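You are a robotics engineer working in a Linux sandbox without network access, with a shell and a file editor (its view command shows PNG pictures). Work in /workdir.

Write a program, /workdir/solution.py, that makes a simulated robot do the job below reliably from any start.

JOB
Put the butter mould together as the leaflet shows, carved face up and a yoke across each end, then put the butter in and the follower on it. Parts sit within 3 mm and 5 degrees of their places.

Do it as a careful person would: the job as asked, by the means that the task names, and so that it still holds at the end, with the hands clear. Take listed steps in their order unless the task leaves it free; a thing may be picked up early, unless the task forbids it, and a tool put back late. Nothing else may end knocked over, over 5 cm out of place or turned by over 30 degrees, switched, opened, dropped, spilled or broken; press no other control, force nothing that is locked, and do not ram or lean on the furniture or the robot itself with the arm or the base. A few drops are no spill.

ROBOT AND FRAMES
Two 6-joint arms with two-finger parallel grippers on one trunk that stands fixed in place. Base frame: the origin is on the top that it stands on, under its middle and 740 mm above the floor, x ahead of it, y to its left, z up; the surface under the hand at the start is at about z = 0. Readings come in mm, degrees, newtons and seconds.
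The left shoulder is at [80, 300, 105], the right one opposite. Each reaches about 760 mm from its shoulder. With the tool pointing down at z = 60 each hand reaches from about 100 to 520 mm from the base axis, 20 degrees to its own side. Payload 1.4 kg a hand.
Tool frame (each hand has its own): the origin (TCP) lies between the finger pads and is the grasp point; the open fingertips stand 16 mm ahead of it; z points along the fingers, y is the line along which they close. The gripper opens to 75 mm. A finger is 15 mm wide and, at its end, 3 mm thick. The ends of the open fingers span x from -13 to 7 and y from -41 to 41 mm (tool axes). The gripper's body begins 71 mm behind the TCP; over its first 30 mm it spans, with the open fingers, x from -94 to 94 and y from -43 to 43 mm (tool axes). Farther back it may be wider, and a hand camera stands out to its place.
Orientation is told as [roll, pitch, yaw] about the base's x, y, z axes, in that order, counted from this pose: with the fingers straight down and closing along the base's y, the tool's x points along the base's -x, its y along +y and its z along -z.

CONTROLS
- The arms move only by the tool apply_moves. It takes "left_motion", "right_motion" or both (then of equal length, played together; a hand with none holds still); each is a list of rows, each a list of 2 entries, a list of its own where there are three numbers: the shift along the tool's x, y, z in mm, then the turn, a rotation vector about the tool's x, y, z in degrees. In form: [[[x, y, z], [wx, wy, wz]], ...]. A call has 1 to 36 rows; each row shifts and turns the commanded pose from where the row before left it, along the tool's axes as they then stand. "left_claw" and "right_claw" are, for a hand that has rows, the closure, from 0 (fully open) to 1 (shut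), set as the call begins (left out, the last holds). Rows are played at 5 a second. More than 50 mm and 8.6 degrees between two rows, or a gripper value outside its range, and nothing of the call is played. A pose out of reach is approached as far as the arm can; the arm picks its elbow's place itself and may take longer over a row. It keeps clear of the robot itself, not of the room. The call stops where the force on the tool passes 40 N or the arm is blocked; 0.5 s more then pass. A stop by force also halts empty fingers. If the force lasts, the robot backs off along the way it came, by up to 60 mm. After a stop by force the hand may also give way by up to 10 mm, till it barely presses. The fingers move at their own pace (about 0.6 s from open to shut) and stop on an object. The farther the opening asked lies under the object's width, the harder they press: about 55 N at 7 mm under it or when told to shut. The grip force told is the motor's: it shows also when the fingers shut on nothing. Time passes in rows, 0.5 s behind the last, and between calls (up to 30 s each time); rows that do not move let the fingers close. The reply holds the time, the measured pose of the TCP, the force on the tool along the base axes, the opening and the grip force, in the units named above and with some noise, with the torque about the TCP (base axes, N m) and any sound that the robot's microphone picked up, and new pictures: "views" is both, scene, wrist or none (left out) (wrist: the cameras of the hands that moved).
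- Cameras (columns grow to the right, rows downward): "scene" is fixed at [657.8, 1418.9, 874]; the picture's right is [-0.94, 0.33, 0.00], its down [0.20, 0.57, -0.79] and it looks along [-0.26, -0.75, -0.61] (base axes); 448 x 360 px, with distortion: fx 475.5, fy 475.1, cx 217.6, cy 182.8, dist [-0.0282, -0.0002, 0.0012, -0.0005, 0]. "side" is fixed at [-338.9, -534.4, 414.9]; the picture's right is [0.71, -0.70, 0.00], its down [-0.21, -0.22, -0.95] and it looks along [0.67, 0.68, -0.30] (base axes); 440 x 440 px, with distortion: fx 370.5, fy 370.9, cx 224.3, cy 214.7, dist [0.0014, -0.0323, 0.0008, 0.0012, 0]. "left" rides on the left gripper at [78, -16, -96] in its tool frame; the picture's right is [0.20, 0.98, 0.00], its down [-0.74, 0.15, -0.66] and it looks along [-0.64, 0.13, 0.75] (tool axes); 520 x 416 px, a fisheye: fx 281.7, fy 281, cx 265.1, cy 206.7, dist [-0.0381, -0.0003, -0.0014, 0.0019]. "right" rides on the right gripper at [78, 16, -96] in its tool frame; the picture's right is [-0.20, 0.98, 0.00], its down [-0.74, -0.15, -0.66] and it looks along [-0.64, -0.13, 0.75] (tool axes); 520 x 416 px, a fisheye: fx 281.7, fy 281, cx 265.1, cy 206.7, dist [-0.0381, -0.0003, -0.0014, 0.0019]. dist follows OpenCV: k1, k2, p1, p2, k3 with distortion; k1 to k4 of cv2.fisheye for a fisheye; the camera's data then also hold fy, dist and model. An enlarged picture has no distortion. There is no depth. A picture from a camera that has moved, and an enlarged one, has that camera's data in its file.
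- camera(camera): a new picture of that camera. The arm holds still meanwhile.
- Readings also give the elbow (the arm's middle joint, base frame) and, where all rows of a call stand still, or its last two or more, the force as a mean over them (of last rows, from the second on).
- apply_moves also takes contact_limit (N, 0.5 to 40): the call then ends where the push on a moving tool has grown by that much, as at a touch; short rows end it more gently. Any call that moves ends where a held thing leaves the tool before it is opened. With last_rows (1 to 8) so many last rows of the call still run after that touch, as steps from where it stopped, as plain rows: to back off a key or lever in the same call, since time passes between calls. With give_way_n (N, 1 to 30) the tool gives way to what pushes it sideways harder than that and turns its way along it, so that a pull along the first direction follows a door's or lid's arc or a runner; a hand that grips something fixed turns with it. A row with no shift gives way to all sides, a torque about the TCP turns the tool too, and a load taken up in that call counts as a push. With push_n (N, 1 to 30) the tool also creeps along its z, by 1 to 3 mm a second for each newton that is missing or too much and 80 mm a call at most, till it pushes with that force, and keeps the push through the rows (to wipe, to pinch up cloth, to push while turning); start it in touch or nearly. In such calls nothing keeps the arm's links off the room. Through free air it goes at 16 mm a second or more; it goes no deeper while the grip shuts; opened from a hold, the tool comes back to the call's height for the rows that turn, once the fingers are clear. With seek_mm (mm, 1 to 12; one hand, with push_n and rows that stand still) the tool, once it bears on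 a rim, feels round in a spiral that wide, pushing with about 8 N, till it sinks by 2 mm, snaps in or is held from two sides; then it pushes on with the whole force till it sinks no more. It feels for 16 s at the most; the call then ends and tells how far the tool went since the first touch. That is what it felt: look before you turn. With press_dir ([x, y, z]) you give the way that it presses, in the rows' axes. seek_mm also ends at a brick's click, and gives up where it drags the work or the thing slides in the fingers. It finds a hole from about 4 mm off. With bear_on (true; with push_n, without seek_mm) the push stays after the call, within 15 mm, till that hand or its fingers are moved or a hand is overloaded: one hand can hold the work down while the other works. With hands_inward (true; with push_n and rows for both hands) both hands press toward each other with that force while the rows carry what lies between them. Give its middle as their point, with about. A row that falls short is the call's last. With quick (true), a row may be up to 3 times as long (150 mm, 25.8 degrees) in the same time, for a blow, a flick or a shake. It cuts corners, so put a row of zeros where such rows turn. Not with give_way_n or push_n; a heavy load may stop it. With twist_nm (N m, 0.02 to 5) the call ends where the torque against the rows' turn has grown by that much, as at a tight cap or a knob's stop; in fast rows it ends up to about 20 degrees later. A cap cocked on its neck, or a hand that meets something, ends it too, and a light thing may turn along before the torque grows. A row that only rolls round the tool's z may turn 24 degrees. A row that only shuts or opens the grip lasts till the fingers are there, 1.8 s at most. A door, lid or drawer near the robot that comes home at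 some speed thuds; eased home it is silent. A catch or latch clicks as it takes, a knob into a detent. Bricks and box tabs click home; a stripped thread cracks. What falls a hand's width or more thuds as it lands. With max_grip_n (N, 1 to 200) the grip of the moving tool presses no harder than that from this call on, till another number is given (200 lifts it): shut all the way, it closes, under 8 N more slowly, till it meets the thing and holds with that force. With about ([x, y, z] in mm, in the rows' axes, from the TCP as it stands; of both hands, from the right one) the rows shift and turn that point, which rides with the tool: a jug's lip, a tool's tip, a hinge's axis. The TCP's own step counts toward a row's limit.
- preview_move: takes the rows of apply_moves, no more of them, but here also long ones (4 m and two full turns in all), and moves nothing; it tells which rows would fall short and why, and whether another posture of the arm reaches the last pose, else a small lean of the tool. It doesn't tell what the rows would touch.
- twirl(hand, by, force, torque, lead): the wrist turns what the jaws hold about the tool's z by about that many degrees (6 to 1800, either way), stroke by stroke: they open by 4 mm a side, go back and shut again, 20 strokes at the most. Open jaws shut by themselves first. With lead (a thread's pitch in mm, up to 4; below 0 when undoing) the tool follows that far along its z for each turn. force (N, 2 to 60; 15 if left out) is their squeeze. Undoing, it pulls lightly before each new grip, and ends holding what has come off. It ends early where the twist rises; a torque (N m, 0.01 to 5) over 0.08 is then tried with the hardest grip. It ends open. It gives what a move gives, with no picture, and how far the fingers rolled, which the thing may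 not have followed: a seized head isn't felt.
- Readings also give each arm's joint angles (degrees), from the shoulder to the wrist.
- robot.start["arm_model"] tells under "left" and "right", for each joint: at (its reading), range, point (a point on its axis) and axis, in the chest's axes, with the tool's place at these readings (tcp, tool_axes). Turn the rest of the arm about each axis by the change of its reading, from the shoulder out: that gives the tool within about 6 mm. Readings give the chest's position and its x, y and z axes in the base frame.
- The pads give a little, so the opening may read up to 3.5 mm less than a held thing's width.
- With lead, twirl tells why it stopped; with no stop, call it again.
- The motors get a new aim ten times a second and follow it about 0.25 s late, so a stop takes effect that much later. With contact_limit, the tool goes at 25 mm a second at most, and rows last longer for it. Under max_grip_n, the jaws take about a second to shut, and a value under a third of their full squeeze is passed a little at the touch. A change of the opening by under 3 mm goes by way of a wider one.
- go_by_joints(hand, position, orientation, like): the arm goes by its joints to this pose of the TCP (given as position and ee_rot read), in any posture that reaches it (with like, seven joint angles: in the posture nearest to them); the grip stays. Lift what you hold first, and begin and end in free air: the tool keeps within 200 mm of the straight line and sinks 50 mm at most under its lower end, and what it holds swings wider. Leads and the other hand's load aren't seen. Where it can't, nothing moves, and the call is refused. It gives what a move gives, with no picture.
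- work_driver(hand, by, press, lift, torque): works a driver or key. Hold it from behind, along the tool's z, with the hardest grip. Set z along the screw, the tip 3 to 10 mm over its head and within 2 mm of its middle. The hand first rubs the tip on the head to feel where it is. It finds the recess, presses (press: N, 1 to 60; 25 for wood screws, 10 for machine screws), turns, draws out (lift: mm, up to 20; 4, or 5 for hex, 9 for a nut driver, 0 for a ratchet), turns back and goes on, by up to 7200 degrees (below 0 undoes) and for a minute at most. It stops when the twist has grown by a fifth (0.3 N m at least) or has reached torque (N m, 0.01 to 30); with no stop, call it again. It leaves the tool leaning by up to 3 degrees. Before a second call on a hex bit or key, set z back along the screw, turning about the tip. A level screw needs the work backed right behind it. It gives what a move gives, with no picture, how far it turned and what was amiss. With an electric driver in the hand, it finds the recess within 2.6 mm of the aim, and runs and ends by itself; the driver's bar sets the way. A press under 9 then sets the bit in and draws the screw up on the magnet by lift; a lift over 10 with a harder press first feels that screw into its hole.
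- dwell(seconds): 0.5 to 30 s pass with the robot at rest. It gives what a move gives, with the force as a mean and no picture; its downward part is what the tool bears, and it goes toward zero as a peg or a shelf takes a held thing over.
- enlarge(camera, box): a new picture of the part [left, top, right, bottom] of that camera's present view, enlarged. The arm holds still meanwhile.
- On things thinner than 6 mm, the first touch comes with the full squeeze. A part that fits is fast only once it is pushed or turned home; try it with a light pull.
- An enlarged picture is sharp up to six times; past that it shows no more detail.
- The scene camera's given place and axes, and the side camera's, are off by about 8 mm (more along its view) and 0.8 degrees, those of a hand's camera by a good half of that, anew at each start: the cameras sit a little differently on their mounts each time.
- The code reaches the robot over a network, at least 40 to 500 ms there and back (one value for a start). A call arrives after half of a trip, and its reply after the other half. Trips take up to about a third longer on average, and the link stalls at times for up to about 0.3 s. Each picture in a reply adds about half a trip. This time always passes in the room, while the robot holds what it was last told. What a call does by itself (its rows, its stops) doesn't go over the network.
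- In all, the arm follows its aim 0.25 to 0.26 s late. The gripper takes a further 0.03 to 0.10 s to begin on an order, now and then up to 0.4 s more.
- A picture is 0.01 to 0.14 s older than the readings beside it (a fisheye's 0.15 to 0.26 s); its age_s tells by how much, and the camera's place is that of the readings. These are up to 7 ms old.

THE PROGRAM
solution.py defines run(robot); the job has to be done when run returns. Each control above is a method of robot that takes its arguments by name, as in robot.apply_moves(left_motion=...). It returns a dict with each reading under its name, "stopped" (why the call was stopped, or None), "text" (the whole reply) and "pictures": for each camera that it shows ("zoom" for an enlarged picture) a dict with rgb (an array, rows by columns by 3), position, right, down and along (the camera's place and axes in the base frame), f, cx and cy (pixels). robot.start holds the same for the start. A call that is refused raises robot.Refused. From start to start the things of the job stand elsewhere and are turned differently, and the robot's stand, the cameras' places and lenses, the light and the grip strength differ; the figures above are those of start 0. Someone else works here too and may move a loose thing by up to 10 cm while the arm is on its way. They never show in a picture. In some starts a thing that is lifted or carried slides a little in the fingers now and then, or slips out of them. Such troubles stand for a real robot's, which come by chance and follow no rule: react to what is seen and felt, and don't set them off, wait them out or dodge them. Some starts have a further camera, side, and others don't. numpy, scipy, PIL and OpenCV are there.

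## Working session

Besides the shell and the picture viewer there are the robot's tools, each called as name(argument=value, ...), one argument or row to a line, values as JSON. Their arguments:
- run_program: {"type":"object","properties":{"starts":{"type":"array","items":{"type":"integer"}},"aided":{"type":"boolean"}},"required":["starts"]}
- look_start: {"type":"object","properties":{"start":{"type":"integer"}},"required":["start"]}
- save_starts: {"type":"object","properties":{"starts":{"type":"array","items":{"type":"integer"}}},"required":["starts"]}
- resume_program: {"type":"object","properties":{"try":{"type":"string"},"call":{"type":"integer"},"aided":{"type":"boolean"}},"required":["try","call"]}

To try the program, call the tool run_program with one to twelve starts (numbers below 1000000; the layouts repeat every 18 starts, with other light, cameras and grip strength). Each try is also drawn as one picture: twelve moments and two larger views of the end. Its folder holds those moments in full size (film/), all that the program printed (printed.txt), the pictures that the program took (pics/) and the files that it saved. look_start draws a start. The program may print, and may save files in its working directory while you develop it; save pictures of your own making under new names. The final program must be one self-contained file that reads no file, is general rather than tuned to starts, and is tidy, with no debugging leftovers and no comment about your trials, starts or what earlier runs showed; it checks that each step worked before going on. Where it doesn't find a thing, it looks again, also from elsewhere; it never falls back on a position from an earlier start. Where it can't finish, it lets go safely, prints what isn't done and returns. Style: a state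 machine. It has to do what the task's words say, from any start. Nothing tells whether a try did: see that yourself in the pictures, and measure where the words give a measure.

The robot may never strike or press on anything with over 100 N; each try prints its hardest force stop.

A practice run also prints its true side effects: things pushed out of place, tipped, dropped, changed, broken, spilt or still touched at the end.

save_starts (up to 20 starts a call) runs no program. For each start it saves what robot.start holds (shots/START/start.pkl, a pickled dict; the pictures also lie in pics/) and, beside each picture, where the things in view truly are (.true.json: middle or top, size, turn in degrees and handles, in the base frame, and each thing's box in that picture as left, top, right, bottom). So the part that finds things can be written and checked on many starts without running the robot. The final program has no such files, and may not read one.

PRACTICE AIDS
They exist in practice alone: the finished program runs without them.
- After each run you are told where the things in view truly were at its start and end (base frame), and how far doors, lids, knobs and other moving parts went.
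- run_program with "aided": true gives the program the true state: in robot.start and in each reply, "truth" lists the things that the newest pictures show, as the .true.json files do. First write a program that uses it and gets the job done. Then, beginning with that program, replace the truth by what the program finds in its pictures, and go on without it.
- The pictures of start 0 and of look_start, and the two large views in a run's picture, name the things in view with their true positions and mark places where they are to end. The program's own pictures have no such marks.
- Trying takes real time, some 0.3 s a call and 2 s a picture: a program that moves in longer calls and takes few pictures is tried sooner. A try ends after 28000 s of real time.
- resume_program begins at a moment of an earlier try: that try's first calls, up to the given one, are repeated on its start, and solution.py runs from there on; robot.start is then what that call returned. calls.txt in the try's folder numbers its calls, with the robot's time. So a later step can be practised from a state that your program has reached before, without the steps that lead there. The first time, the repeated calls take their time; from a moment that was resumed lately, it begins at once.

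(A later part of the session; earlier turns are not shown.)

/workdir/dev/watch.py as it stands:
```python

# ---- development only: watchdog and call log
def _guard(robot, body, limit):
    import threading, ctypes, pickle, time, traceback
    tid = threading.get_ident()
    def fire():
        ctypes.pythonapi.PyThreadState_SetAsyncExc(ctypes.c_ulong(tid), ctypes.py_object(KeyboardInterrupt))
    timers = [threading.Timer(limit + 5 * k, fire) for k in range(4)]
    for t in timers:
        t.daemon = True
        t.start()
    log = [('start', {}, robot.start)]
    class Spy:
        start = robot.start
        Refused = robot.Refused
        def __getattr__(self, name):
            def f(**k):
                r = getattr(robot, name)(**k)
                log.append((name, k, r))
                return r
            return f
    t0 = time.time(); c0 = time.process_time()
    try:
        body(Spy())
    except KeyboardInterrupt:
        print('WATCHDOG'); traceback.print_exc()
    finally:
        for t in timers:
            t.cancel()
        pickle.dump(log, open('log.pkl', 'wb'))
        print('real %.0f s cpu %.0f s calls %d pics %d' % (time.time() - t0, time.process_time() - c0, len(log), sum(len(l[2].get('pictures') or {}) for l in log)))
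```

```bash
cd /workdir; cat src/a_geometry.py src/d_vision.py
```

```text
import itertools
import re
from dataclasses import dataclass, replace
from enum import Enum

import cv2
import numpy as np
from scipy.ndimage import maximum_filter1d
from scipy.spatial import ConvexHull
from scipy.spatial.distance import cdist
from scipy.spatial.transform import Rotation

X, Y, Z = np.eye(3)
DEG = np.pi / 180
HANDS = ("left", "right")


# ---------------------------------------------------------------- rigid motions
# A pose is a 4 x 4 matrix in mm; a twist is (shift, rotation vector) in the pose's own axes.

def unit(vectors):
    return vectors / (np.linalg.norm(vectors, axis=-1, keepdims=True) + 1e-12)


def nearest_axis(vector):
    return np.sign(vector) * np.eye(3)[np.abs(vector).argmax()]


def rot(vector):
    return Rotation.from_rotvec(vector).as_matrix()


def pose(position=(0, 0, 0), rotation=None):
    out = np.eye(4)
    out[:3, 3] = position
    if rotation is not None:
        out[:3, :3] = rotation
    return out


def turn(axis, degrees):
    return pose(rotation=rot(axis * degrees * DEG))


def flat(x, y, z, yaw):
    return pose((x, y, z), rot(Z * yaw * DEG))


def inverse(T):
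    return pose(-T[:3, :3].T @ T[:3, 3], T[:3, :3].T)


def apply(T, points):
    return np.asarray(points, float) @ T[:3, :3].T + T[:3, 3]


def from_twist(twist):
    return pose(twist[:3], rot(twist[3:]))


def to_twist(T):
    return np.r_[T[:3, 3], Rotation.from_matrix(T[:3, :3]).as_rotvec()]


def adjoint(T):
    """Carries a twist from the axes of T into the axes in which T is given."""
    R = T[:3, :3]
    return np.block([[R, np.cross(T[:3, 3], R.T).T], [np.zeros((3, 3)), R]])


def raised(T, height):
    return pose((0, 0, height)) @ T


def yaw_of(T):
    return np.arctan2(T[1, 0], T[0, 0]) / DEG


def tilt_of(T):
    return np.arccos(np.clip(T[2, 2], -1, 1)) / DEG


def spread(shift, angle):
    """Covariance of a twist from its deviations in mm and degrees (one or three of each)."""
    return np.diag(np.r_[np.ones(3) * shift, np.ones(3) * angle * DEG] ** 2)


# ---------------------------------------------------------------- solid models

def box(xs, ys, zs):
    return np.array(list(itertools.product(xs, ys, zs)), float)


def drum(*rings):
    """A turned piece from (radius, z) pairs."""
    angles = np.arange(12) * np.pi / 6
    return np.array([(radius * np.cos(a), radius * np.sin(a), z) for a in angles for radius, z in rings])


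def line(start, end):
    """A mark: point, tangent and outward direction along a level line."""
    step = np.subtract(end, start)
    return [(point, unit(step), Z) for point in np.linspace(start, end, int(np.linalg.norm(step) / 2))]


def circle(radius, z):
    spokes = rot(np.outer(np.linspace(0, 2 * np.pi, int(6 * radius), endpoint=False), Z)) @ X
    return [(radius * spoke + z * Z, np.cross(Z, spoke), Z) for spoke in spokes]


def mirrored(piece, axis):
    return [piece, piece * (1 - 2 * axis)]


class Shape:
    """A union of convex pieces, given by their planes, with points along its creases."""

    def __init__(self, planes, corners, creases):
        most = max(map(len, planes))
        self.planes = np.array([np.vstack([p, np.tile(p[0], (most - len(p), 1))]) for p in planes])
        self.corners, self.creases = corners, creases
        self.points, self.tangents, self.normals = creases[:, 0], creases[:, 1], creases[:, 2]
        self.low, self.high = corners.min(0), corners.max(0)
        self.middle = (self.low + self.high) / 2
        self.hull_points = np.vstack([corners[ConvexHull(corners).vertices], self.points[::max(len(creases) // 70, 1)]])
        self.radius = np.linalg.norm(corners, axis=1).max()

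    @classmethod
    def of(cls, *pieces, rounded=(), marks=()):
        """From the corners of each piece. Rounded pieces show no creases; marks on the top count as such."""
        everything = [*pieces, *rounded]
        planes = [np.unique(ConvexHull(piece).equations.round(5) + 0.0, axis=0) for piece in everything]
        solid = cls(planes, np.vstack(everything), np.zeros((0, 3, 3)))
        creases = {tuple(np.floor(crease[0] / 1.2)): crease
                   for piece, faces in zip(pieces, planes) for crease in solid._creases_of(piece, faces)}
        return cls(planes, solid.corners, np.array([*creases.values(), *marks]).reshape(-1, 3, 3))

    @classmethod
    def joined(cls, solids):
        """From (shape, pose) pairs."""
        planes = [faces @ inverse(T) for shape, T in solids for faces in shape.planes]
        creases = [shape.creases @ T[:3, :3].T + np.outer(X, T[:3, 3]) for shape, T in solids]
        return cls(planes, np.vstack([apply(T, shape.corners) for shape, T in solids]), np.vstack(creases))

    def _creases_of(self, piece, planes):
        """Point, tangent and outward direction along those edges of a piece that show on the union."""
        around = (np.arange(24) + 0.5) * np.pi / 12
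        on_face = np.abs(piece @ planes[:, :3].T + planes[:, 3]) < 0.01
        for i, j in itertools.combinations(range(len(piece)), 2):
            faces = planes[on_face[i] & on_face[j], :3]
            length = np.linalg.norm(piece[j] - piece[i])
            if len(faces) != 2 or length < 2:
                continue
            along = (piece[j] - piece[i]) / length
            count = int(length / 1.5)
            points = piece[i] + np.outer((np.arange(count) + 0.5) / count * length, along)
            ring = np.outer(np.cos(around), faces[0]) + np.outer(np.sin(around), np.cross(along, faces[0]))
            inside = (self.distance((points[:, None] + 0.2 * ring).reshape(-1, 3)) < 0).reshape(count, -1)
            for point, filled in zip(points, inside):
                if abs(filled.mean() - 0.5) > 0.07 and 0 < filled.mean() < 0.9:
                    yield np.array([point, along, unit(ring[~filled].mean(0))])

    def distance(self, points):
        """How far the points lie outside (at least); negative inside."""
        pieces, faces, _ = self.planes.shape
        planes = self.planes.reshape(-1, 4)
        return (points @ planes[:, :3].T + planes[:, 3]).reshape(-1, pieces, faces).max(2).min(1)

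    def hit(self, origin, rays):
        """The distance along each ray to the shape; inf where it misses."""
        pieces, faces, _ = self.planes.shape
        normals = self.planes[:, :, :3].reshape(-1, 3)
        gap = -(normals @ origin + self.planes[:, :, 3].ravel())
        slope = rays @ normals.T + 1e-12
        reach = (gap / slope).reshape(-1, pieces, faces)
        entering = (slope < 0).reshape(reach.shape)
        near = np.where(entering, reach, 0).max(2)
        far = np.where(entering, np.inf, reach).min(2)
        return np.where(near < far, near, np.inf).min(1)


def first_hits(solids, rays):
    """For unit rays from the origin: the distance to the nearest of the (shape, pose) solids, and its index."""
    depth, index = np.full(len(rays), np.inf), np.full(len(rays), -1)
    for i, (shape, T) in enumerate(solids):
        centre = T[:3, 3]
        ahead = np.maximum(rays @ centre, 0)
        close = np.flatnonzero(centre @ centre - ahead ** 2 < shape.radius ** 2)
        if len(close):
            found = shape.hit(-T[:3, :3].T @ centre, rays[close] @ T[:3, :3])
            nearer = found < depth[close]
            depth[close[nearer]], index[close[nearer]] = found[nearer], i
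    return depth, index


def gap_to(solids, points):
    gap = 50.0
    for shape, T in solids:
        local = (points - T[:3, 3]) @ T[:3, :3]
        local = local[np.all((local > shape.low - gap) & (local < shape.high + gap), axis=1)]
        if len(local):
            gap = min(gap, shape.distance(local).min())
    return gap


# ---------------------------------------------------------------- pictures

RANDOM = np.random.default_rng(0)


class Lens:
    """A hand's fisheye. Points are in the camera's axes: right, down, along."""

    def __init__(self, data):
        self.focal, self.centre = np.float32([data["f"], data["fy"]]), np.float32([data["cx"], data["cy"]])
        self.bend = np.float32([*data["dist"][::-1], 1])
        self.size = data["rgb"].shape[1::-1]

    def project(self, points):
        off_axis = np.hypot(points[..., 0], points[..., 1]) + 1e-9
        angle = np.arctan2(off_axis, points[..., 2])
        scale = angle * np.polyval(self.bend, np.minimum(angle, 1.3) ** 2) / off_axis
        return points[..., :2] * scale[..., None] * self.focal + self.centre

    def rays(self, pixels):
        offset = (pixels - self.centre) / self.focal
        angle = bent = np.linalg.norm(offset, axis=1)
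        for _ in range(4):
            angle = bent / np.polyval(self.bend, angle ** 2)
        return np.column_stack([unit(offset) * np.sin(angle)[:, None], np.cos(angle)])

    def depth(self, solids, grain):
        """For each pixel, the distance to the solids; zero beyond the picture's round rim."""
        width, height = self.size[0] // grain, self.size[1] // grain
        pixels = (np.mgrid[:width, :height].T.reshape(-1, 2) + 0.5) * grain - 0.5
        depth = np.where(np.linalg.norm(pixels - self.centre, axis=1) < 278, first_hits(solids, self.rays(pixels))[0], 0)
        return cv2.resize(depth.reshape(height, width), self.size, interpolation=cv2.INTER_NEAREST)

    def clear_view(self, solids):
        """For each pixel, how many pixels it lies from the rim of the picture and from these solids."""
        return cv2.distanceTransform(np.pad(np.uint8(self.depth(solids, 4) == np.inf), 1), cv2.DIST_L2, 3)[1:-1, 1:-1]


def lookup(layer, pixels):
    """The layer's values at a two-dimensional array of pixels; zero outside."""
    return cv2.remap(layer, np.asarray(pixels, np.float32), None, cv2.INTER_LINEAR)


@dataclass
class Fit:
    pose: np.ndarray
    information: np.ndarray     # of a twist of that pose, from the edges alone
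    pull: np.ndarray            # what the edges still ask for at that pose
    quality: float              # the share of the visible creases that the picture shows


class Picture:
    """Fits solid models to the edges in one picture of a hand's camera."""

    def __init__(self, rgb, lens, clear):
        self.lens, self.clear = lens, clear
        self.image = cv2.GaussianBlur(rgb.astype(np.float32), (0, 0), 0.7)
        self.slopes = [cv2.Sobel(self.image, cv2.CV_32F, *order, ksize=3, scale=1 / 8) for order in ((1, 0), (0, 1))]
        soft = cv2.GaussianBlur(self.image, (0, 0), 0.8)
        self.darkness = 0.25 * np.log(110 / (soft.mean(2) + 10))
        warmth = (soft[..., 0] - soft[..., 2]) / (soft.sum(2) + 20)
        hue = np.log(soft + 6) @ np.float32([1, -2, 1])
        table = (warmth < -0.035) & (clear > 3)
        tint = [np.median(layer[table]) if table.sum() > 2000 else usual for layer, usual in ((warmth, -0.085), (hue, -0.07))]
        self.warmth, self.hue = warmth - tint[0] - 0.085, hue - tint[1]
        self.pale = np.float32((np.abs(self.warmth) < 0.04) & (self.darkness < 0))

    def at(self, layer, points):
        return lookup(layer, self.lens.project(points)[None])[0] if len(points) else np.zeros(0)

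    def shows(self, points):
        return self.at(self.clear, points) > 3

    def colour(self, shape, T, others):
        """Where the shape would be: the share of the picture that is warm, and its hue."""
        points = apply(T, shape.points[::3] - 4 * shape.normals[::3])
        points = points[self.shows(points)]
        points = points[first_hits([(shape, T), *others], unit(points))[1] == 0]
        return (np.mean(self.at(self.warmth, points) > 0), np.median(self.at(self.hue, points))) if len(points) > 5 else (0, 0)

    def knob(self, kind, T):
        """1 where the knob of such a thing shows, -1 where it is missing, 0 where there is none to be seen."""
        knob = apply(T, [kind.knob * Z])
        if kind.knob and self.shows(knob)[0] and first_hits([(kind.shape, T)], unit(knob))[0][0] > np.linalg.norm(knob) - 18:
            return 1 if self.at(self.hue, knob)[0] > 0.07 else -1
        return 0

    def resembles(self, kind, shape, T, others):
        warm, hue = self.colour(shape, T, others)
        return warm > 0.8 and kind.hues[0] < hue < kind.hues[1]

    def creases_in_view(self, shape, T, others, most):
        """Pixels on visible creases, their normals, how a twist moves them, and on which side the background lies."""
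        points = apply(T, shape.points)
        chosen = RANDOM.permutation(np.flatnonzero(self.shows(points)))[:2 * most]
        solids = [(shape, T), *others]
        chosen = chosen[first_hits(solids, unit(points[chosen]))[0] > np.linalg.norm(points[chosen], axis=1) - 0.6][:most]
        points = points[chosen]
        pixels = self.lens.project(points)
        along = unit(self.lens.project(points + 0.1 * shape.tangents[chosen] @ T[:3, :3].T) - pixels)
        normals = along[:, ::-1] * (-1, 1)
        shifts = np.einsum("kij,ij->ik", self.lens.project(points + 0.01 * T[:3, :3].T[:, None]) - pixels, normals) * 100
        behind, ahead = (first_hits(solids, self.lens.rays(pixels + step * normals))[1] < 0 for step in (-1.5, 1.5))
        return pixels, normals, np.hstack([shifts, np.cross(shape.points[chosen], shifts)]), 1 * behind - 1 * ahead

    def _edges_across(self, pixels, normals, outline, offsets, cue):
        """Along each normal: the edge strength, and how well an edge there would suit. The cue is high on the thing."""
        across, along = normals[:, None], normals[:, None, ::-1] * (-1, 1)
        line = pixels[:, None] + across * offsets[:, None]
        slope = np.stack([sum(lookup(s, line + step * along) for step in (-1.5, 0, 1.5)) / 3 for s in self.slopes], -1)
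        strength, aslant = (np.linalg.norm((slope * way[:, :, None]).sum(3), axis=2) for way in (across, along))
        contrast = np.maximum(strength - aslant, 0) / (lookup(self.image, line).mean(2) + 30)
        rise = (lookup(cue, line + 2.5 * across) - lookup(cue, line - 2.5 * across)) * outline[:, None]
        suits = np.where(outline[:, None], np.clip(rise / 0.12, 0, 1), 0.6 * np.clip(lookup(cue, line) / 0.05, 0, 1))
        return strength, suits * contrast ** 2 / (contrast ** 2 + 0.04 ** 2)

    def _search(self, shape, T, covariance, others, cue):
        """The best pose within the covariance, by rounds of ever narrower random draws."""
        pixels, normals, J, outline = self.creases_in_view(shape, T, others, 250)
        if len(pixels) < 20:
            return T
        reach = int(min(70, 3 * np.sqrt(((J @ covariance) * J).sum(1).max()) + 3))
        suits = self._edges_across(pixels, normals, outline, np.arange(-reach, reach + 1.0), cue)[1]
        mean, scatter, stiffness = np.zeros(6), covariance, np.linalg.inv(covariance)
        for _ in range(9):
            blur = 0.35 * np.sqrt(((J @ scatter) * J).sum(1).mean())
            if blur < 0.15:
                break
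            layer = cv2.GaussianBlur(maximum_filter1d(suits, 2 * int(blur / 2) + 1, axis=1), (0, 1), max(0.7 * blur, 0.4))
            draws = RANDOM.multivariate_normal(mean, scatter, 1200, check_valid="ignore")
            columns = np.clip(np.rint(draws @ J.T) + reach, 0, 2 * reach).astype(int)
            score = 100 * layer[np.arange(len(J)), columns].mean(1) - 0.25 * ((draws @ stiffness) * draws).sum(1)
            best = draws[np.argsort(-score)[:50]]
            mean, scatter = best.mean(0), 1.2 * np.cov(best.T) + 0.1 * scatter
        return T @ from_twist(mean)

    def fit(self, shape, expected, covariance, others=(), dark=False):
        """The pose of a wooden, yellow or dark thing near the expected one; None if too little of it is in view."""
        cue = self.darkness if dark else self.warmth
        T = self._search(shape, expected, covariance, others, cue)
        T = self._search(shape, T, covariance / 9, others, cue)
        stiffness, offsets = np.linalg.inv(covariance), np.arange(-6, 6.1, 0.5)
        for width in (2.5, 1.5, 1.0):
            pixels, normals, J, outline = self.creases_in_view(shape, T, others, 500)
            if len(pixels) < 20:
                return None
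            strength, suits = self._edges_across(pixels, normals, outline, offsets, cue)
            before, at, after = strength[:, :-2], strength[:, 1:-1], strength[:, 2:]
            peaks = ((at > before) & (at >= after)) * suits[:, 1:-1]
            places = offsets[1:-1] + 0.5 * np.clip(0.5 * (before - after) / (before - 2 * at + after - 1e-6), -0.5, 0.5)
            step, drift, rows = np.zeros(6), to_twist(inverse(expected) @ T), np.arange(len(J))
            for _ in range(5):
                weights = peaks * np.exp(-0.5 * ((places - (J @ step)[:, None]) / width) ** 2)
                best = weights.argmax(1)
                weight, found = weights[rows, best], places[rows, best]
                information, pull = (J.T * weight) @ J / 2, J.T @ (weight * found) / 2
                step = np.linalg.solve(information + stiffness, pull - stiffness @ drift)
            T = T @ from_twist(step)
        share = 2 / (2 + len(J) / 30)       # the points of one edge err together
        return Fit(T, share * information, share * (pull - information @ step), (weight > 0.2).mean())


class Overhead:
    """A picture cast onto the table plane: 1 on warm things, 0 on the blue table, a half where it tells nothing."""

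    CELL, HALF = 2, 260

    def __init__(self, picture, camera, explained):
        self.camera, self.eye = camera, camera[:3, 3]
        self.places = (np.mgrid[:2 * self.HALF, :2 * self.HALF].T - self.HALF) * self.CELL + self.eye[:2]
        pixels = picture.lens.project(apply(inverse(camera), np.pad(self.places, ((0, 0), (0, 0), (0, 1)))))
        warmth = lookup(picture.warmth, pixels)
        self.seen = lookup(picture.clear, pixels) > 2
        self.table = self.seen & (warmth < -0.045)
        top = np.zeros(self.seen.shape, np.uint8)
        blue = cv2.findNonZero(cv2.erode(self.table.astype(np.uint8), np.ones((9, 9))))
        if blue is not None:
            cv2.fillConvexPoly(top, cv2.convexHull(blue), 1)
        self.top = top > 0
        telling = self.seen & (cv2.dilate(top, np.ones((25, 25))) > 0) & (lookup(picture.lens.clear_view(explained), pixels) > 0)
        self.layer = cv2.GaussianBlur(np.where(telling, np.clip((warmth + 0.035) / 0.1, 0, 1), 0.5), (0, 0), 0.7)

    def _under(self, spots, points):
        """The layer behind each point of a thing set down at each (x, y, yaw)."""
        x, y, yaw = spots.astype(np.float32).T[:, :, None]
        stretch = np.float32(self.eye[2] / (self.eye[2] - points[:, 2]) / self.CELL)
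        u, v = np.float32(points[:, :2].T)
        column = (x - np.float32(self.eye[0]) + np.cos(yaw) * u - np.sin(yaw) * v) * stretch
        row = (y - np.float32(self.eye[1]) + np.sin(yaw) * u + np.cos(yaw) * v) * stretch
        return self.layer[tuple(np.clip(i + self.HALF + 0.5, 0, 2 * self.HALF - 1).astype(np.int32) for i in (row, column))]

    def spot(self, shape):
        """Poses, standing on the table, in which the shape's outline suits the picture; the best first."""
        creases = shape.creases[RANDOM.permutation(len(shape.creases))[:160]]
        inner, outer = (creases[:, 0] + step * creases[:, 2] for step in (-4, 5))
        near = cv2.dilate((self.layer > 0.8).astype(np.uint8), np.ones((21, 21)))[::2, ::2] > 0
        near &= self.top[::2, ::2]
        places = (self.places[::2, ::2][near] - self.eye[:2]) * (1 - shape.middle[2] / self.eye[2]) + self.eye[:2]
        spots = np.column_stack([np.repeat(places, 48, axis=0), RANDOM.uniform(0, 2 * np.pi, 48 * len(places))])
        for count, least in ((3, 0.6), (14, 0.75)):
            spots = spots[self._under(spots, inner[:count]).mean(1) > least]
        spots = spots[RANDOM.permutation(len(spots))[:20000]]
        for jitter in (3, 1.5, 0):
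            score = 1.5 * self._under(spots, inner).mean(1) - self._under(spots, outer).mean(1)
            spots = spots[np.argsort(-score)[:300]]
            spots = spots[np.sort(np.unique(np.round(spots / (12, 12, 0.3)), axis=0, return_index=True)[1])][:40]
            if jitter:
                spots = np.repeat(spots, 40, axis=0)
                spots += RANDOM.normal(0, jitter, spots.shape) * (1, 1, 1.5 / shape.radius)
        rated = []
        for x, y, yaw in spots[:25]:
            T, here = flat(x, y, 0, yaw / DEG), np.array([[x, y, yaw]])
            beside = outer[first_hits([(shape, pose(-self.eye) @ T)], unit(apply(T, outer) - self.eye))[1] < 0]
            covered, free = self._under(here, inner).mean(), 1 - self._under(here, beside).sum() / max(len(beside), 1)
            if covered > 0.8 and free > 0.68:
                rated.append((covered + free, T))
        return [T for _, T in sorted(rated, key=lambda entry: -entry[0])]


class Tabletop:
    """Where the bare table has been seen, and how near the pale leaflet stands behind the work."""

    XS, YS, BACK = np.arange(100, 660, 10), np.arange(-800, 1000, 15), 490

    def __init__(self):
        self.cells = box(self.XS, self.YS, (0,))
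        self.votes = np.full(len(self.cells), -1e-9)
        self.limit = np.full(len(self.YS), self.BACK)

    def learn(self, picture, camera, explained):
        points = apply(inverse(camera), self.cells)
        weight = picture.shows(points) * (300 / np.linalg.norm(points, axis=1)) ** 4
        warmth, hidden = picture.at(picture.warmth, points), first_hits(explained, unit(points))[1] >= 0
        self.votes += weight * (0.001 + ~hidden * ((warmth < -0.045) - picture.at(picture.pale, points)))
        blocked = (self.votes.reshape(len(self.XS), -1) < 0) & (self.XS[:, None] >= self.BACK)
        blocked = np.vstack([blocked[:-1] & blocked[1:], np.ones(len(self.YS), bool)])
        self.limit = -maximum_filter1d(5 - self.XS[blocked.argmax(0)], 5)

    def bare(self, place, radius):
        return (self.votes[np.linalg.norm(self.cells - place, axis=1) < radius] > 0.05).all()

    def gap(self, points):
        """The room in front of the leaflet, which leans back."""
        return (np.interp(points[:, 1], self.YS, self.limit) + 0.3 * points[:, 2] - points[:, 0]).min() - 8
```

```bash
cd /workdir; cat dev/trace.py; cat dev/show.py; ls runs/016_start301; cat runs/016_start301/printed.txt | head -40
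```

```text
import os as _os
np.set_printoptions(precision=1,suppress=True,linewidth=200)
_LOG=open('trace.txt','w'); _ST={'calls':0,'t':0,'pic':0}
def _say(*a): print('[%d %.0fs]'%(_ST['calls'],_ST['t']),*a,file=_LOG,flush=True)
def _tw(T): return to_twist(T)/[1,1,1,DEG,DEG,DEG]
def _wrap(cls,name,after):
    f=getattr(cls,name)
    def g(self,*a,**k):
        r=f(self,*a,**k); after(self,r,*a,**k); return r
    setattr(cls,name,g)
for _s in State:
    if _s is not State.DONE:
        def _mk(n):
            f=getattr(Job,n)
            def g(self):
                _say('==',n.upper(),self.plan.part.kind.name if self.plan and n not in('choose','search') else '')
                if n in('offer','drag') or n=='choose' and any(t.fallen and not t.lost for t in self.scene.things):
                    try: _keep(self,n)
                    except Exception as e: _say('keep failed',repr(e)[:200])
                try: r=f(self)
                except Exception as e: _say('!!',type(e).__name__,str(e)[:300]); raise
                if n=='choose' and self.plan: p=self.plan; _say('plan',p.part.kind.name,p.arm.hand,'x %.0f lean %.0f seat %s cost %.1f'%(apply(p.grip,[0,0,PAD])[0],180-tilt_of(p.grip),p.seat,p.cost),p.part.pose()[:3,3],*(['RIGHTING',apply(p.grip,[0,0,PAD]),p.width,p.opening] if p.righting else ['DRAG',p.goal[:3,3]] if p.dragging else []))
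                if n=='offer' and self.onward: p=self.onward; _say('meet',p.goal[:3,3],apply(p.grip,[0,0,PAD]),'lean %.0f cost %.1f'%(180-tilt_of(p.grip),p.cost),self.arm.joints,p.arm.solve(p.goal@p.grip)[0])
                return r
            setattr(Job,n,g)
        _mk(_s.name.lower())
_fits=[]
_si=Job.sits
def _sits(self,part):
    e=min((_tw(inverse(self.scene.base.pose()@g)@part.pose()) for _,g in self.scene.free_seats(part.kind)),key=np.linalg.norm); r=_si(self,part); _say('sits',part.kind.name,e,r); return r
Job.sits=_sits
_SETS=[]; _ff=Scene.find_fallen
def _find(self,part):
    import pickle
    _SETS.append(dict(kind=part.kind.name,place=part.local[:3,3].copy(),heading=yaw_of(part.local),call=_ST['calls'],truth=_ST['r'].get('truth'),solids=[(t.kind.name,t.pose()) for t in self.things if self.known(t)],
        snaps=[(np.uint8(p.image+.5),p.lens.focal,p.lens.centre,p.lens.bend,np.uint8(np.minimum(p.clear,255)),c) for p,c in self.snapshots[-5:]],limit=self.table.limit.copy(),n=len(self.snapshots)))
    pickle.dump(_SETS,open('fallen.pkl','wb')); r=_ff(self,part)
    _say('  FALLEN',part.kind.name,r,len(self.snapshots),*([apply(part.pose(),part.shape.middle),'up',part.pose()[2,:3]] if r else [])); return r
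Scene.find_fallen=_find
_wrap(Picture,'fit',lambda s,r,sh,e,*a,**k:_fits.append((r,e)))
_tr=Scene.track; _DUMP=[]
_wrap(Belief,'surprise',lambda s,r,*a:_ST.setdefault('s',r))
def _track(self,pic,arm,thing):
    _fits.clear(); _ST.pop('s',0); r=_tr(self,pic,arm,thing); su=_ST.get('s',0)
    if r is False or su>3.5 or thing.parent or (r and thing is self.base and arm.held):
        _say('  track',thing.kind.name,r,'s%.1f'%su,*['q%.2f %s'%(f.quality,_tw(inverse(e)@f.pose)) for f,e in _fits if f])
    return r
Scene.track=_track
_wrap(Scene,'study',lambda self,r,arm,*a:_DUMP.append((_ST['calls'],arm.hand,'',0,[(t.kind.name,inverse(arm.camera.pose())@t.pose()) for t in self.things if self.known(t)])))
_wrap(Scene,'detect',lambda s,r,p,a,t,o,*x,**k:r and _say('  found',t.kind.name,t.pose()[:3,3],'%.0f tilt %.0f'%(yaw_of(t.pose()),tilt_of(t.pose()))))
_fi=Fitting.__init__
def _finit(self,*a): _fi(self,*a); _ST['fit']=self
Fitting.__init__=_finit
def _moved(tag):
    def f(self,r,T,*a,**k):
        T=T[-1] if isinstance(T,list) else T; F=_ST.get('fit'); e=self.tool.pose()@inverse(T)
        if self.held and F and F.plan.part is self.held and np.linalg.norm((F.seat()-self.held.pose())[:2,3])<20:
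            want=inverse(F.seat())@T@self.held.local; got=inverse(F.seat())@self.held.pose()
            L=F.leads; c=np.array([F.corner[0]*L[0].half,F.corner[1]*L[1].half,L[1].level]); sg=np.array([*F.corner,1]); sr=np.array([-F.corner[1],F.corner[0],1])
            _say('  ',tag,'want',(apply(want,c)-c)*sg,'got',(apply(got,c)-c)*sg,_tw(got)[3:]*sr,'F',np.array(_ST['r'][self.hand+'_contact_force'])@F.seat()[:3,:3]*sg)
        else: _say('  ',tag,'err',self.tool.pose()[:3,3]-T[:3,3],_tw(e)[3:],'w %.1f'%self.opening)
    return f
_wrap(Arm,'glide',_moved('glide')); _wrap(Arm,'settle',_moved('settle'))
_wrap(Arm,'grip',lambda s,r,*a,**k:_say('   grip',a,'w %.1f'%s.opening,'N',_ST['r'][s.hand+'_grip_force']))
_run0=Job.run
def _keep(job,name):
    import pickle,io
    class P(pickle.Pickler):
        def persistent_id(s,o):
            if o is job.robot: return 'robot'
            if isinstance(o,Kind): return o.name
            if isinstance(o,Shape) and any(o is k.shape for k in _KINDS.values()): return '#'+next(n for n,k in _KINDS.items() if k.shape is o)
    f=io.BytesIO(); P(f).dump(job); open('job_%03d_%s.pkl'%(_ST['calls'],name),'wb').write(f.getvalue())
_KINDS={k.name:k for k in (BASE,PRINT,SIDE,END,YOKE,BUTTER,FOLLOWER,SIDE_HOLDER,END_HOLDER)}
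def _body(robot):
    class Count:
        start=robot.start; Refused=robot.Refused
        def __getattr__(s,n):
            def f(**k):
                r=getattr(robot,n)(**k); _ST['calls']+=1
                if 't' in r: _ST['t']=r['t']; _ST['r']=r
                if r.get('stopped'): _say('  STOPPED',r['stopped'])
                for key in r:
                    if 'sound' in key or 'heard' in key: _say('  SOUND',r[key])
                return r
            return f
    try: _run(Count())
    finally:
        import pickle; pickle.dump(_DUMP,open('dump.pkl','wb'))
def run(robot):
    _guard(robot,_body,3600)
"""show.py run call[,call...] [overlay] [x0 y0 x1 y1]: pictures of a traced run with the believed things drawn in"""
from lib import *
KINDS={k.name:k for k in (BASE,PRINT,SIDE,END,YOKE,BUTTER,FOLLOWER,SIDE_HOLDER,END_HOLDER)}
def load(run):
    d=glob.glob(f'/workdir/runs/{run}*')[-1]
    return pickle.load(open(d+'/log.pkl','rb')),pickle.load(open(d+'/dump.pkl','rb'))
def shot(log,c):
    p=log[c][2]['pictures']; h='left' if 'left' in p else 'right'; return h,p[h]
def draw(log,dump,c,over=True,scale=1.5):
    h,s=shot(log,c); L=Lens(log[0][2]['pictures'][h]); pic=Picture(s['rgb'],L,L.clear_view([]))
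    e=[x for x in dump if x[0]==c]
    return overlay(pic,s['rgb'],[(KINDS[n].shape,T) for n,T in e[-1][4]] if e and over else [],scale)
if __name__=='__main__':
    log,dump=load(sys.argv[1]); mode=sys.argv[3] if len(sys.argv)>3 else '1'; b=list(map(int,sys.argv[4:8])) or [0,0,520,416]
    sc=min(780/(b[2]-b[0]),624/(b[3]-b[1])); ims=[]
    for c in map(int,sys.argv[2].split(',')):
        for m in mode: ims.append(draw(log,dump,c,m=='1',sc)[int(b[1]*sc):int(b[3]*sc),int(b[0]*sc):int(b[2]*sc)])
    tile(ims,'/tmp/show.png',min(2,len(ims)))
calls.txt
dump.pkl
fallen.pkl
film
film.png
log.pkl
pics
printed.txt
solution.py
trace.txt
carry: the yoke is not in the hand as it should be
carry: the yoke is not in the hand as it should be
carry: the yoke is not in the hand as it should be
carry: the yoke is not in the hand as it should be
carry: the yoke is not in the hand as it should be
inspect: the yoke does not sit in its place
grip: the fingers did not close on the yoke
grip: the fingers did not close on the yoke
grip: the fingers did not close on the yoke
inspect: the butter does not sit in its place
choose: there is no way to take the butter to its place
choose: there is no way to take the butter to its place
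choose: there is no way to take the butter to its place
choose: there is no way to take the butter to its place
choose: there is no way to take the butter to its place
The mould is together, with the butter and the follower in it.
real 1769 s cpu 258 s calls 558 pics 128
```

```bash
cd /workdir; cat dev/ins.py; cat dev/mock2.py; cat dev/build.py; cat /tmp/ed.py
```

```text
"""ins.py kind runs...: one line for each insertion attempt: the corner's place after each step"""
import sys,re,glob
kind=sys.argv[1]
for pat in sys.argv[2:]:
  for d in sorted(glob.glob(f'/workdir/runs/{pat}')):
    T=open(d+'/trace.txt').read()
    for m in re.finditer(r'\[(\d+) \d+s\] == INSERT '+kind+r'[^\n]*\n(.*?)(?===)',T,re.S):
        b=m[2]; f=lambda s:','.join('%.1f'%float(x) for x in s.split())
        st=re.findall(r'got \[(.*?)\] \[(.*?)\] F \[(.*?)\]',b); pl=re.findall(r'plan '+kind+r'[a-z ]* (l|r)\w+ x (\S+) lean (\S+)',T[:m.start()])[-1]
        print(d[-3:],m[1],' '.join(pl),'FAIL' if '!!' in b else 'ok  ',' | '.join(f(g)+' F'+','.join('%.0f'%float(x) for x in F.split()) for g,r,F in st[1:6]+st[6:][-1:]),'yaw',st[-1][1].split()[2] if st else '')
"""kinematic mock with faked vision: checks the logic only"""
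from lib import *
import build,os
os.chdir('/tmp'); M={}; exec(compile(build.source('trace.py'),'solution','exec'),M)
def go(s):
    st=pickle.load(open(f'/workdir/shots/{s}/start.pkl','rb')); TS=true_scene(s); job=[]
    def study(self,arm,*focus):
        job[:]=[self]; self.n=getattr(self,'n',0)+1; self.table.limit=TS.table.limit; self.table.votes[:]=1
        if self.n>3:
            for t,u in zip(self.things,TS.things):
                if t.lost and t.local is None: self.belief.place(t,None,u.local,spread(1,1)); t.lost=False
        arm.landmarks+=1; return self.things
    M['Scene'].study=study; M['Scene'].find_fallen=lambda *a:False; M['Scene'].track=lambda *a,**k:True; M['Arm'].picture=lambda s:None; M['Arm'].may_stand_at=fake_oracle
    class R:
        Refused=RuntimeError; start=st; cmd={h:tool_reading(st,h) for h in HANDS}; w={h:75 for h in HANDS}; t=0; K={h:Kinematics(st,h) for h in HANDS}; pics=0; low=99
        def __getattr__(s,n):
            def f(**k):
                r=dict(st,stopped=None,text='every row is in reach',pictures={})
                for i,h in enumerate(HANDS):
                    if n=='apply_moves' and h+'_motion' in k:
                        assert 0<len(k[h+'_motion'])<=36; R.t+=len(k[h+'_motion'])/5+.8; R.pics+=k['views']=='wrist'
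                        arm=job[0].arms[i]
                        if h+'_claw' in k:
                            s.w[h]=75*(1-k[h+'_claw'])
                            if s.w[h]==0: s.w[h]=min((t for t in job[0].things if t.kind.width),key=lambda t:np.linalg.norm(apply(t.pose(),(0,0,t.kind.holds[0][1]))-s.cmd[h][:3,3])).kind.width-1
                        for a,b in k[h+'_motion']:
                            assert np.linalg.norm(a)<50 and np.linalg.norm(b)<8.6,(a,b)
                            s.cmd[h]=s.cmd[h]@from_twist(np.r_[a,np.array(b)*DEG]); room=s.K[h].solve(s.cmd[h])[1]
                            if room<0: print('  room',room.round(1),M['_ST']['calls'])
                            g=gap_to(job[0].solids(without=[t for t in job[0].things if job[0].known(t) and np.linalg.norm(t.pose()[:2,3]-s.cmd[h][:2,3])<55 and t.kind.width]),apply(s.cmd[h],hand_points(s.w[h])))
                            if g<-1.5: P=apply(s.cmd[h],hand_points(s.w[h])); print('  gap',round(g,1),M['_ST']['calls'],[(t.kind.name,hand_points(s.w[h])[t.shape.distance(apply(inverse(t.pose()),P)).argmin()]) for t in job[0].things if gap_to([(t.shape,t.pose())],P)==g])
                    T=s.cmd[h]; r[h+'_position']=T[:3,3]; r[h+'_ee_rot']=Rotation.from_matrix(T[:3,:3]@DOWN).as_euler('xyz',degrees=True); r[h+'_grip_width']=s.w[h]; r['t']=R.t
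                return r
            return f
    M['_ST']['calls']=0; M['run'](R()); print(s,'sim time %.0f'%R.t,'pics',R.pics)
for s in sys.argv[1:]: go(int(s))
import glob,sys
def source(dev=None):
    s=''.join(open(f).read() for f in sorted(glob.glob('/workdir/src/*.py')))
    if dev:
        s=s.replace('\ndef run(robot):','\ndef _run(robot):')+open('/workdir/dev/watch.py').read()+''.join(open(f'/workdir/dev/{d}').read() for d in dev.split('+'))
    return s
if __name__=='__main__':
    s=source(sys.argv[1] if len(sys.argv)>1 else None); compile(s,'solution','exec'); open('/workdir/solution.py','w').write(s); print(len(s.splitlines()),'lines')
def sub(f,a,b):
    f='/workdir/'+f; s=open(f).read(); assert s.count(a)==1,(f,a,s.count(a)); open(f,'w').write(s.replace(a,b))
def between(f,a,b,new):
    f='/workdir/'+f; s=open(f).read(); i=s.index(a); j=s.index(b,i) if b else len(s); open(f,'w').write(s[:i]+new+s[j:])
```

```bash
cd /workdir; grep -n "INSERT butter" -A45 runs/016_start301/trace.txt | cut -c1-170 | grep -v "track\b.*True" | head -70
```

```text
518:[398 767s] == INSERT butter
521-[400 773s]    settle want [-1.  -1.5 68. ] got [ 1.4  0.6 65.3] [3.5 1.3 0.3] F [-1.2 -1.2 -0.4]
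522-[401 774s]    glide want [-1.  -1.5 55.5] got [-0.5 -1.8 55.1] [ 4.   1.9 -0. ] F [-1.1 -2.7 -0.6]
523-[402 775s]    glide want [ 0.5 -1.5 55.5] got [-0.4 -2.9 54.1] [ 4.1  2.  -0.1] F [-2.4 -2.9 -1.3]
524-[403 776s]    glide want [ 1.2 -0.5 55.5] got [-0.1 -2.9 54.5] [ 4.2  2.2 -0.3] F [-2.1 -3.3 -1.1]
525-[404 777s]    glide want [ 1.8  0.3 55.5] got [ 0.  -2.7 54.7] [ 4.3  2.3 -0.2] F [-2.9 -3.3 -0.4]
526-[405 778s]    glide want [ 2.3  1.1 55.5] got [ 0.1 -0.6 56.5] [ 4.2  0.5 -0.3] F [ 1.7  2.2 -3.6]
527-[406 780s]    glide want [ 2.2  0.1 40.5] got [-1.9 -3.3 41.3] [ 4.5  1.  -0.4] F [-3.4  0.6  0.8]
528-[407 781s]    glide want [ 3.8  3.3 40.5] got [-2.2 -1.7 41.3] [ 4.9  1.2 -0.6] F [-3.6 -2.  -0.1]
529-[408 782s]    glide want [ 5.7  4.6 40.5] got [-1.6 -2.  40.9] [ 5.3  1.6 -0.5] F [-3.6 -1.3 -0.2]
530-[409 783s]    glide want [ 6.7  4.8 40.5] got [ 1.8 -0.7 40.6] [ 4.9  1.2 -0.3] F [-1.3 -1.9  0.1]
531-[410 784s]    glide want [ 5.2  5.2 40.5] got [ 0.2  0.9 40.5] [ 5.   1.  -0.5] F [-1.2 -2.3 -0.5]
532-[411 785s]    glide want [ 5.2  4.5 40.5] got [ 4.4  0.3 40.7] [ 1.   0.5 -0.1] F [-0.1  3.2 -1. ]
533-[412 786s]    glide want [ 1.7  4.6 40.5] got [-0.5  3.3 40.5] [ 0.4  0.3 -0.3] F [ 1.1  2.6 -3.1]
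534-[413 787s]    glide want [ 2.2  2.2 40.5] got [ 0.9 -0.2 41.6] [0.2 0.1 0. ] F [ 1.9  1.9 -2.6]
535-[414 788s]    glide want [ 1.4  2.5 38.5] got [ 0.1  2.6 37.2] [-0.1 -0.1 -0.2] F [-0.7 -0.7 -0.3]
536-[415 789s]    glide want [ 0.7  0.1 30.3] got [ 0.7 -1.1 30.4] [-0.2 -0.1  0. ] F [-0.5  0.2  0.2]
537-[416 790s]    glide want [ 0.1  0.5 23.5] got [-4.9 -1.1 25. ] [ 0.   1.1 -0.5] F [-1.  -2.   5.3]
538-[417 791s]    glide want [ 4.2  1.  23.5] got [-2.2 -3.2 25.7] [ 0.3  1.5 -0.2] F [-1.7 -2.3  0.4]
539-[418 792s]    glide want [ 6.   3.4 23.5] got [ 0.1 -0.4 25.3] [ 0.3  1.5 -0.3] F [-2.3 -2.8  0.9]
540-[418 792s] == RELEASE butter
541-[419 793s]    glide want [ 0.1 -0.4 25.3] got [-0.4 -1.7 27. ] [ 0.8  1.4 -0.6] F [ 1.6  2.2 -1.9]
542-[420 794s]    grip (61,) w 60.8 N 0.1
543-[421 796s]    glide err [1.9 3.8 3.7] [ 1.2 -0.3  0. ] w 60.8
544-[421 796s] == INSPECT butter
547-[423 803s] sits butter [-3.6  7.4  5.2 -0.3  4.9 -6.7] False
549-[424 806s] sits butter [-5.7  8.6  8.9 -0.5 11.8 -7.1] False
550-[425 809s]   track butter None s0.0
552-[426 813s] == SEARCH 
553-[426 813s] == CHOOSE 
554-[426 813s] keep failed PicklingError("Can't pickle <class '<run_path>.Job'>: import of module '<run_path>' failed")
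555-[426 813s] sits butter [-3.7  5.5  1.9 -5.4  2.3 -1.6] False
556-[428 813s] plan butter left x -1 lean 9 seat None cost 0.4 [260.5 144.4  36.6] DRAG [316.8 123.9  87.9]
557-[428 813s] == CALIBRATE butter
559-[431 830s] == APPROACH butter
561-[432 835s] == DRAG butter
562-[432 835s] keep failed PicklingError("Can't pickle <class '<run_path>.Job'>: import of module '<run_path>' failed")
563-[434 840s]    settle err [ 0.9  1.2 -0.5] [-0.  -0.  -0.2] w 0.0
```

```bash
cd /workdir; python3 dev/ins.py butter '016*' '014*' '015*' | cut -c1-260; grep -h "sits butter" runs/016*/trace.txt | cut -c1-100
```

```text
300 257 l 0 42 FAIL -0.0,-0.8,55.7 F0,-0,-0 | -0.6,-1.9,55.1 F-0,1,-1 | -0.4,-2.4,55.8 F-1,-0,-2 | -0.4,-2.1,56.4 F-2,-1,-1 | -1.3,-0.9,56.3 F1,0,-2 | -7.2,0.1,26.6 F4,0,3 yaw 0.
300 301 l 0 14 ok   1.0,-0.2,55.6 F-1,-1,0 | 1.3,-1.3,55.1 F1,2,-3 | -2.8,-2.0,54.4 F3,1,-3 | 0.6,-3.0,38.4 F-3,-1,-1 | -0.9,0.0,38.3 F-2,-2,-1 | 0.5,-0.2,22.7 F-2,-2,8 yaw 0.3
301 398 r 0 35 ok   -0.5,-1.8,55.1 F-1,-3,-1 | -0.4,-2.9,54.1 F-2,-3,-1 | -0.1,-2.9,54.5 F-2,-3,-1 | 0.0,-2.7,54.7 F-3,-3,-0 | 0.1,-0.6,56.5 F2,2,-4 | 0.1,-0.4,25.3 F-2,-3,1 yaw -0.3
302 231 r 0 14 ok   0.7,0.5,54.1 F-1,-1,-0 | -0.9,-4.8,55.6 F1,2,-2 | 1.0,-0.2,53.6 F-2,-1,-1 | 1.0,-2.4,54.1 F2,0,-1 | 0.5,-0.2,55.3 F2,1,-2 | 0.7,0.5,23.2 F-3,-1,0 yaw 0.2
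303 233 r 0 7 ok   -0.8,-0.4,54.7 F-1,-1,-1 | 0.9,-2.2,54.1 F-2,-2,-1 | -0.6,-0.9,54.3 F-2,-1,-1 | 1.0,-2.7,53.7 F-2,-1,-0 | -0.8,-1.3,54.6 F3,1,-2 | -1.1,0.1,22.8 F-2,-2,1 yaw 0.2
304 222 r 0 21 ok   -1.8,-0.4,55.8 F-1,-1,-1 | -0.2,-3.0,54.1 F-2,-2,-0 | -0.9,-1.6,54.1 F-2,-2,-0 | 0.1,-2.7,54.1 F-2,-1,-2 | 0.7,-2.5,55.9 F1,2,-2 | -1.3,0.3,25.1 F-2,-2,3 yaw 0.8
305 218 l 0 0 ok   0.3,-1.1,56.3 F-0,-0,-0 | 1.5,-1.9,55.2 F-1,-1,-1 | -1.4,-1.0,55.1 F-0,-2,-0 | 0.3,-2.4,55.0 F-1,-2,-1 | -1.2,-1.0,55.5 F1,1,-2 | -0.2,-0.4,22.5 F1,0,-1 yaw -0.1
307 209 l 0 28 ok   1.4,-0.5,55.3 F-2,-0,-0 | -0.9,-1.5,56.0 F2,0,-2 | 0.7,-1.4,55.7 F-2,-0,-1 | -2.7,-2.2,56.1 F1,-0,-3 | -2.1,-2.9,41.6 F-1,0,-1 | -0.1,0.4,23.5 F2,0,-2 yaw -0.2
[322 604s] sits butter [-0.9  0.4 -3.5 -0.8  0.4  0.1] False
[323 607s] sits butter [-1.6  0.3 -3.1 -0.9  0.1  0.1] False
[325 616s] sits butter [-3.1 -4.2 -0.4  3.5 -0.2 -0. ] False
[325 616s] sits butter [-3.1 -4.2 -0.4  3.5 -0.2 -0. ] False
[360 641s] sits butter [-3.9 -0.   0.3  2.  -0.1  0. ] False
[367 663s] sits butter [ 0.7  0.6 -0.6 -1.8 -2.1 -0.8] True
[423 803s] sits butter [-3.6  7.4  5.2 -0.3  4.9 -6.7] False
[424 806s] sits butter [-5.7  8.6  8.9 -0.5 11.8 -7.1] False
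[426 813s] sits butter [-3.7  5.5  1.9 -5.4  2.3 -1.6] False
[439 872s] sits butter [  5.3   0.9  13.8  -0.3 -14.8  -1.3] False
[442 892s] sits butter [  5.3   0.9  13.7  -0.3 -16.   -1.1] False
[449 901s] sits butter [  5.4   1.   15.    0.  -16.2  -1. ] False
[463 910s] sits butter [  5.3   0.7  15.3  -0.4 -16.1  -1.3] False
[474 920s] sits butter [ 1.4 -2.2 14.  -2.5 -7.2 -0.2] False
[497 967s] sits butter [ 2.7  3.1 12.4  4.6 -4.3  2. ] False
[505 992s] sits butter [  7.    1.9  12.6   1.  -12.1   4.5] False
[529 1027s] sits butter [ 0.1 -0.  -2.8  0.4 -0.3  0.1] True
[254 504s] sits butter [ 0.   0.9 -4.  -0.2 -0.1  0.3] False
[255 507s] sits butter [ 0.3  0.9 -4.2 -0.1 -0.3  0.2] False
[257 517s] sits butter [ 0.7 -2.7  0.3  1.1 -0.2  0.5] False
[265 550s] sits butter [-3.  -0.8 -0.3 -0.3  0.9  0.1] True
[257 501s] sits butter [-2.1  1.   0.7 -1.   1.  -0.2] True
[249 445s] sits butter [-1.3  1.9 -1.4 -0.5  0.5  0.1] True
[242 482s] sits butter [ 2.3  0.5 -1.7 -1.5 -0.   0.1] True
[233 451s] sits butter [ 1.6 -2.   6.  -1.1 -0.8  1. ] False
[234 455s] sits butter [-2.8  1.5 -1.  -0.3 -0.1 -0.2] False
[236 464s] sits butter [-0.7  0.9 -2.8 -1.   1.9  0.2] False
[236 464s] sits butter [-0.7  0.9 -2.8 -1.   1.9  0.2] False
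[245 474s] sits butter [-3.3 -0.6 -3.1 -0.7  1.4  0.2] False
[263 484s] sits butter [-4.3 -0.6 -1.9 -0.4  1.3  0.6] False
[286 493s] sits butter [-3.9 -0.9 -1.3 -0.5  1.   0.4] False
[305 504s] sits butter [-3.4 -0.1 -2.3 -0.2  0.5  0.2] False
[330 513s] sits butter [-3.2  0.2 -2.9 -0.6  0.4  0.1] False
[336 521s] sits butter [-3.2  0.2 -2.9 -0.6  0.4  0.1] False
[352 531s] sits butter [-3.2  0.1 -2.7 -0.8  0.3 -0. ] False
[363 539s] sits butter [-3.1  0.1 -2.7 -1.2  0.3 -0. ] False
[372 547s] sits butter [-3.1  0.  -2.7 -1.3  0.2 -0. ] False
[396 556s] sits butter [-3.2  0.1 -2.5 -1.2  0.1 -0.1] False
[400 564s] sits butter [-3.3  0.2 -2.4 -0.4  0.  -0. ] False
[411 572s] sits butter [-3.3  0.2 -2.4 -0.3  0.1 -0. ] False
```

```bash
cd /workdir; sed -n 500,520p runs/016_start301/trace.txt | cut -c1-150; sed -n 560,640p runs/016_start301/trace.txt | grep -v "keep failed\|track\|== SEARCH\|== CHOOSE\|== RECOVER" | cut -c1-150; cd dev; python3 show.py 016_start301 399,422,423,424 0
```

```text
[389 740s]    grip (19,) w 19.4 N 0.0
[390 741s]    glide err [0.9 1.6 0.3] [ 0.6 -0.2  0.1] w 19.4
[390 741s] == INSPECT yoke
[391 742s]   track yoke True s0.6 q0.75 [ 0.5 -0.2 -0.3 -0.7  0.2  0.9] q0.71 [-8.3 -0.6  4.7 -3.9  1.9 -0. ]
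[392 746s]   track yoke True s0.9 q0.72 [-0.7 -0.5 -1.  -0.2  0.5 -0.3] q0.72 [-0.2 -0.4 -1.7 -0.6  0.3 -0.5]
[392 746s] sits yoke [ 0.   0.1 -0.3 -0.6  0.4  0.7] True
[392 746s] == SEARCH 
[392 746s] == CHOOSE 
[392 746s] plan butter right x 0 lean 35 seat 0 cost 4.0 [ 455.2 -221.8   -0.8]
[392 746s] == CALIBRATE butter
[392 746s] == APPROACH butter
[393 755s] == GRIP butter
[395 758s]    glide err [-1.9 -0.6 -2.1] [-0.   0.2 -0.2] w 73.0
[396 761s]    grip (0, 14) w 46.7 N 15.0
[397 763s]    glide err [ 0.4 -0.8 -1.8] [ 0.  -0.2 -0.1] w 46.7
[397 763s] == CARRY butter
[398 767s]   track base True s1.0 q0.74 [-0.6 -0.2  0.6 -0.1 -0.1 -0.5] q0.77 [-0.7 -0.2  0.7 -0.1 -0.  -0.7]
[398 767s]   track butter True s2.7 q0.69 [-1.2 -0.4  2.  -0.   0.9  0.5] q0.70 [-1.4 -0.3  2.1 -0.   1.   0.6]
[398 767s] == INSERT butter
[399 769s]   track base True s2.3 q0.73 [ 1.2 -1.4  1.3 -0.   0.1 -0. ] q0.80 [ 1.8 -1.6  1.7 -0.1 -0.  -0.2]
[399 769s]   track butter True s0.5 q0.68 [-0.4  0.2  0.3  0.2  0.2  0.2] q0.68 [-0.4  0.2  0.2  0.2  0.1  0.2]
[432 835s] == DRAG butter
[434 840s]    settle err [ 0.9  1.2 -0.5] [-0.  -0.  -0.2] w 0.0
[435 845s]    glide err [ 0.   1.4 -0.5] [ 0.1 -0.1  0.3] w 0.0
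[438 858s]   FALLEN butter False 3
[439 872s]   FALLEN butter True 4 [265.  140.   65.9] up [ 0.3 -0.   1. ]
[439 872s] sits butter [  5.3   0.9  13.8  -0.3 -14.8  -1.3] False
[440 889s] !! Setback there is no way to take the butter to its place
[441 891s]    grip (28.0,) w 28.1 N 0.1
[442 892s] sits butter [  5.3   0.9  13.7  -0.3 -16.   -1.1] False
[447 898s] !! Setback there is no way to take the butter to its place
[448 900s]    grip (28.0,) w 28.1 N 0.0
[449 901s] sits butter [  5.4   1.   15.    0.  -16.2  -1. ] False
[461 907s] !! Setback there is no way to take the butter to its place
[462 909s]    grip (28.0,) w 28.1 N 0.1
[463 910s] sits butter [  5.3   0.7  15.3  -0.4 -16.1  -1.3] False
[472 917s] !! Setback there is no way to take the butter to its place
[473 919s]    grip (28.0,) w 28.1 N 0.0
[474 920s] sits butter [ 1.4 -2.2 14.  -2.5 -7.2 -0.2] False
[489 920s] plan butter left x 5 lean 18 seat None cost 0.4 [263.4 142.8  48.7] DRAG [268.6 172.3  79.8]
[489 920s] == CALIBRATE butter
[489 920s] == APPROACH butter
[490 929s] == DRAG butter
[492 934s]    settle err [ 1.4  0.3 -0.1] [-0.   0.1  0.1] w 0.0
[493 938s]    glide err [ 1.1  0.3 -0.7] [-0.  -0.2  0.2] w 0.0
```

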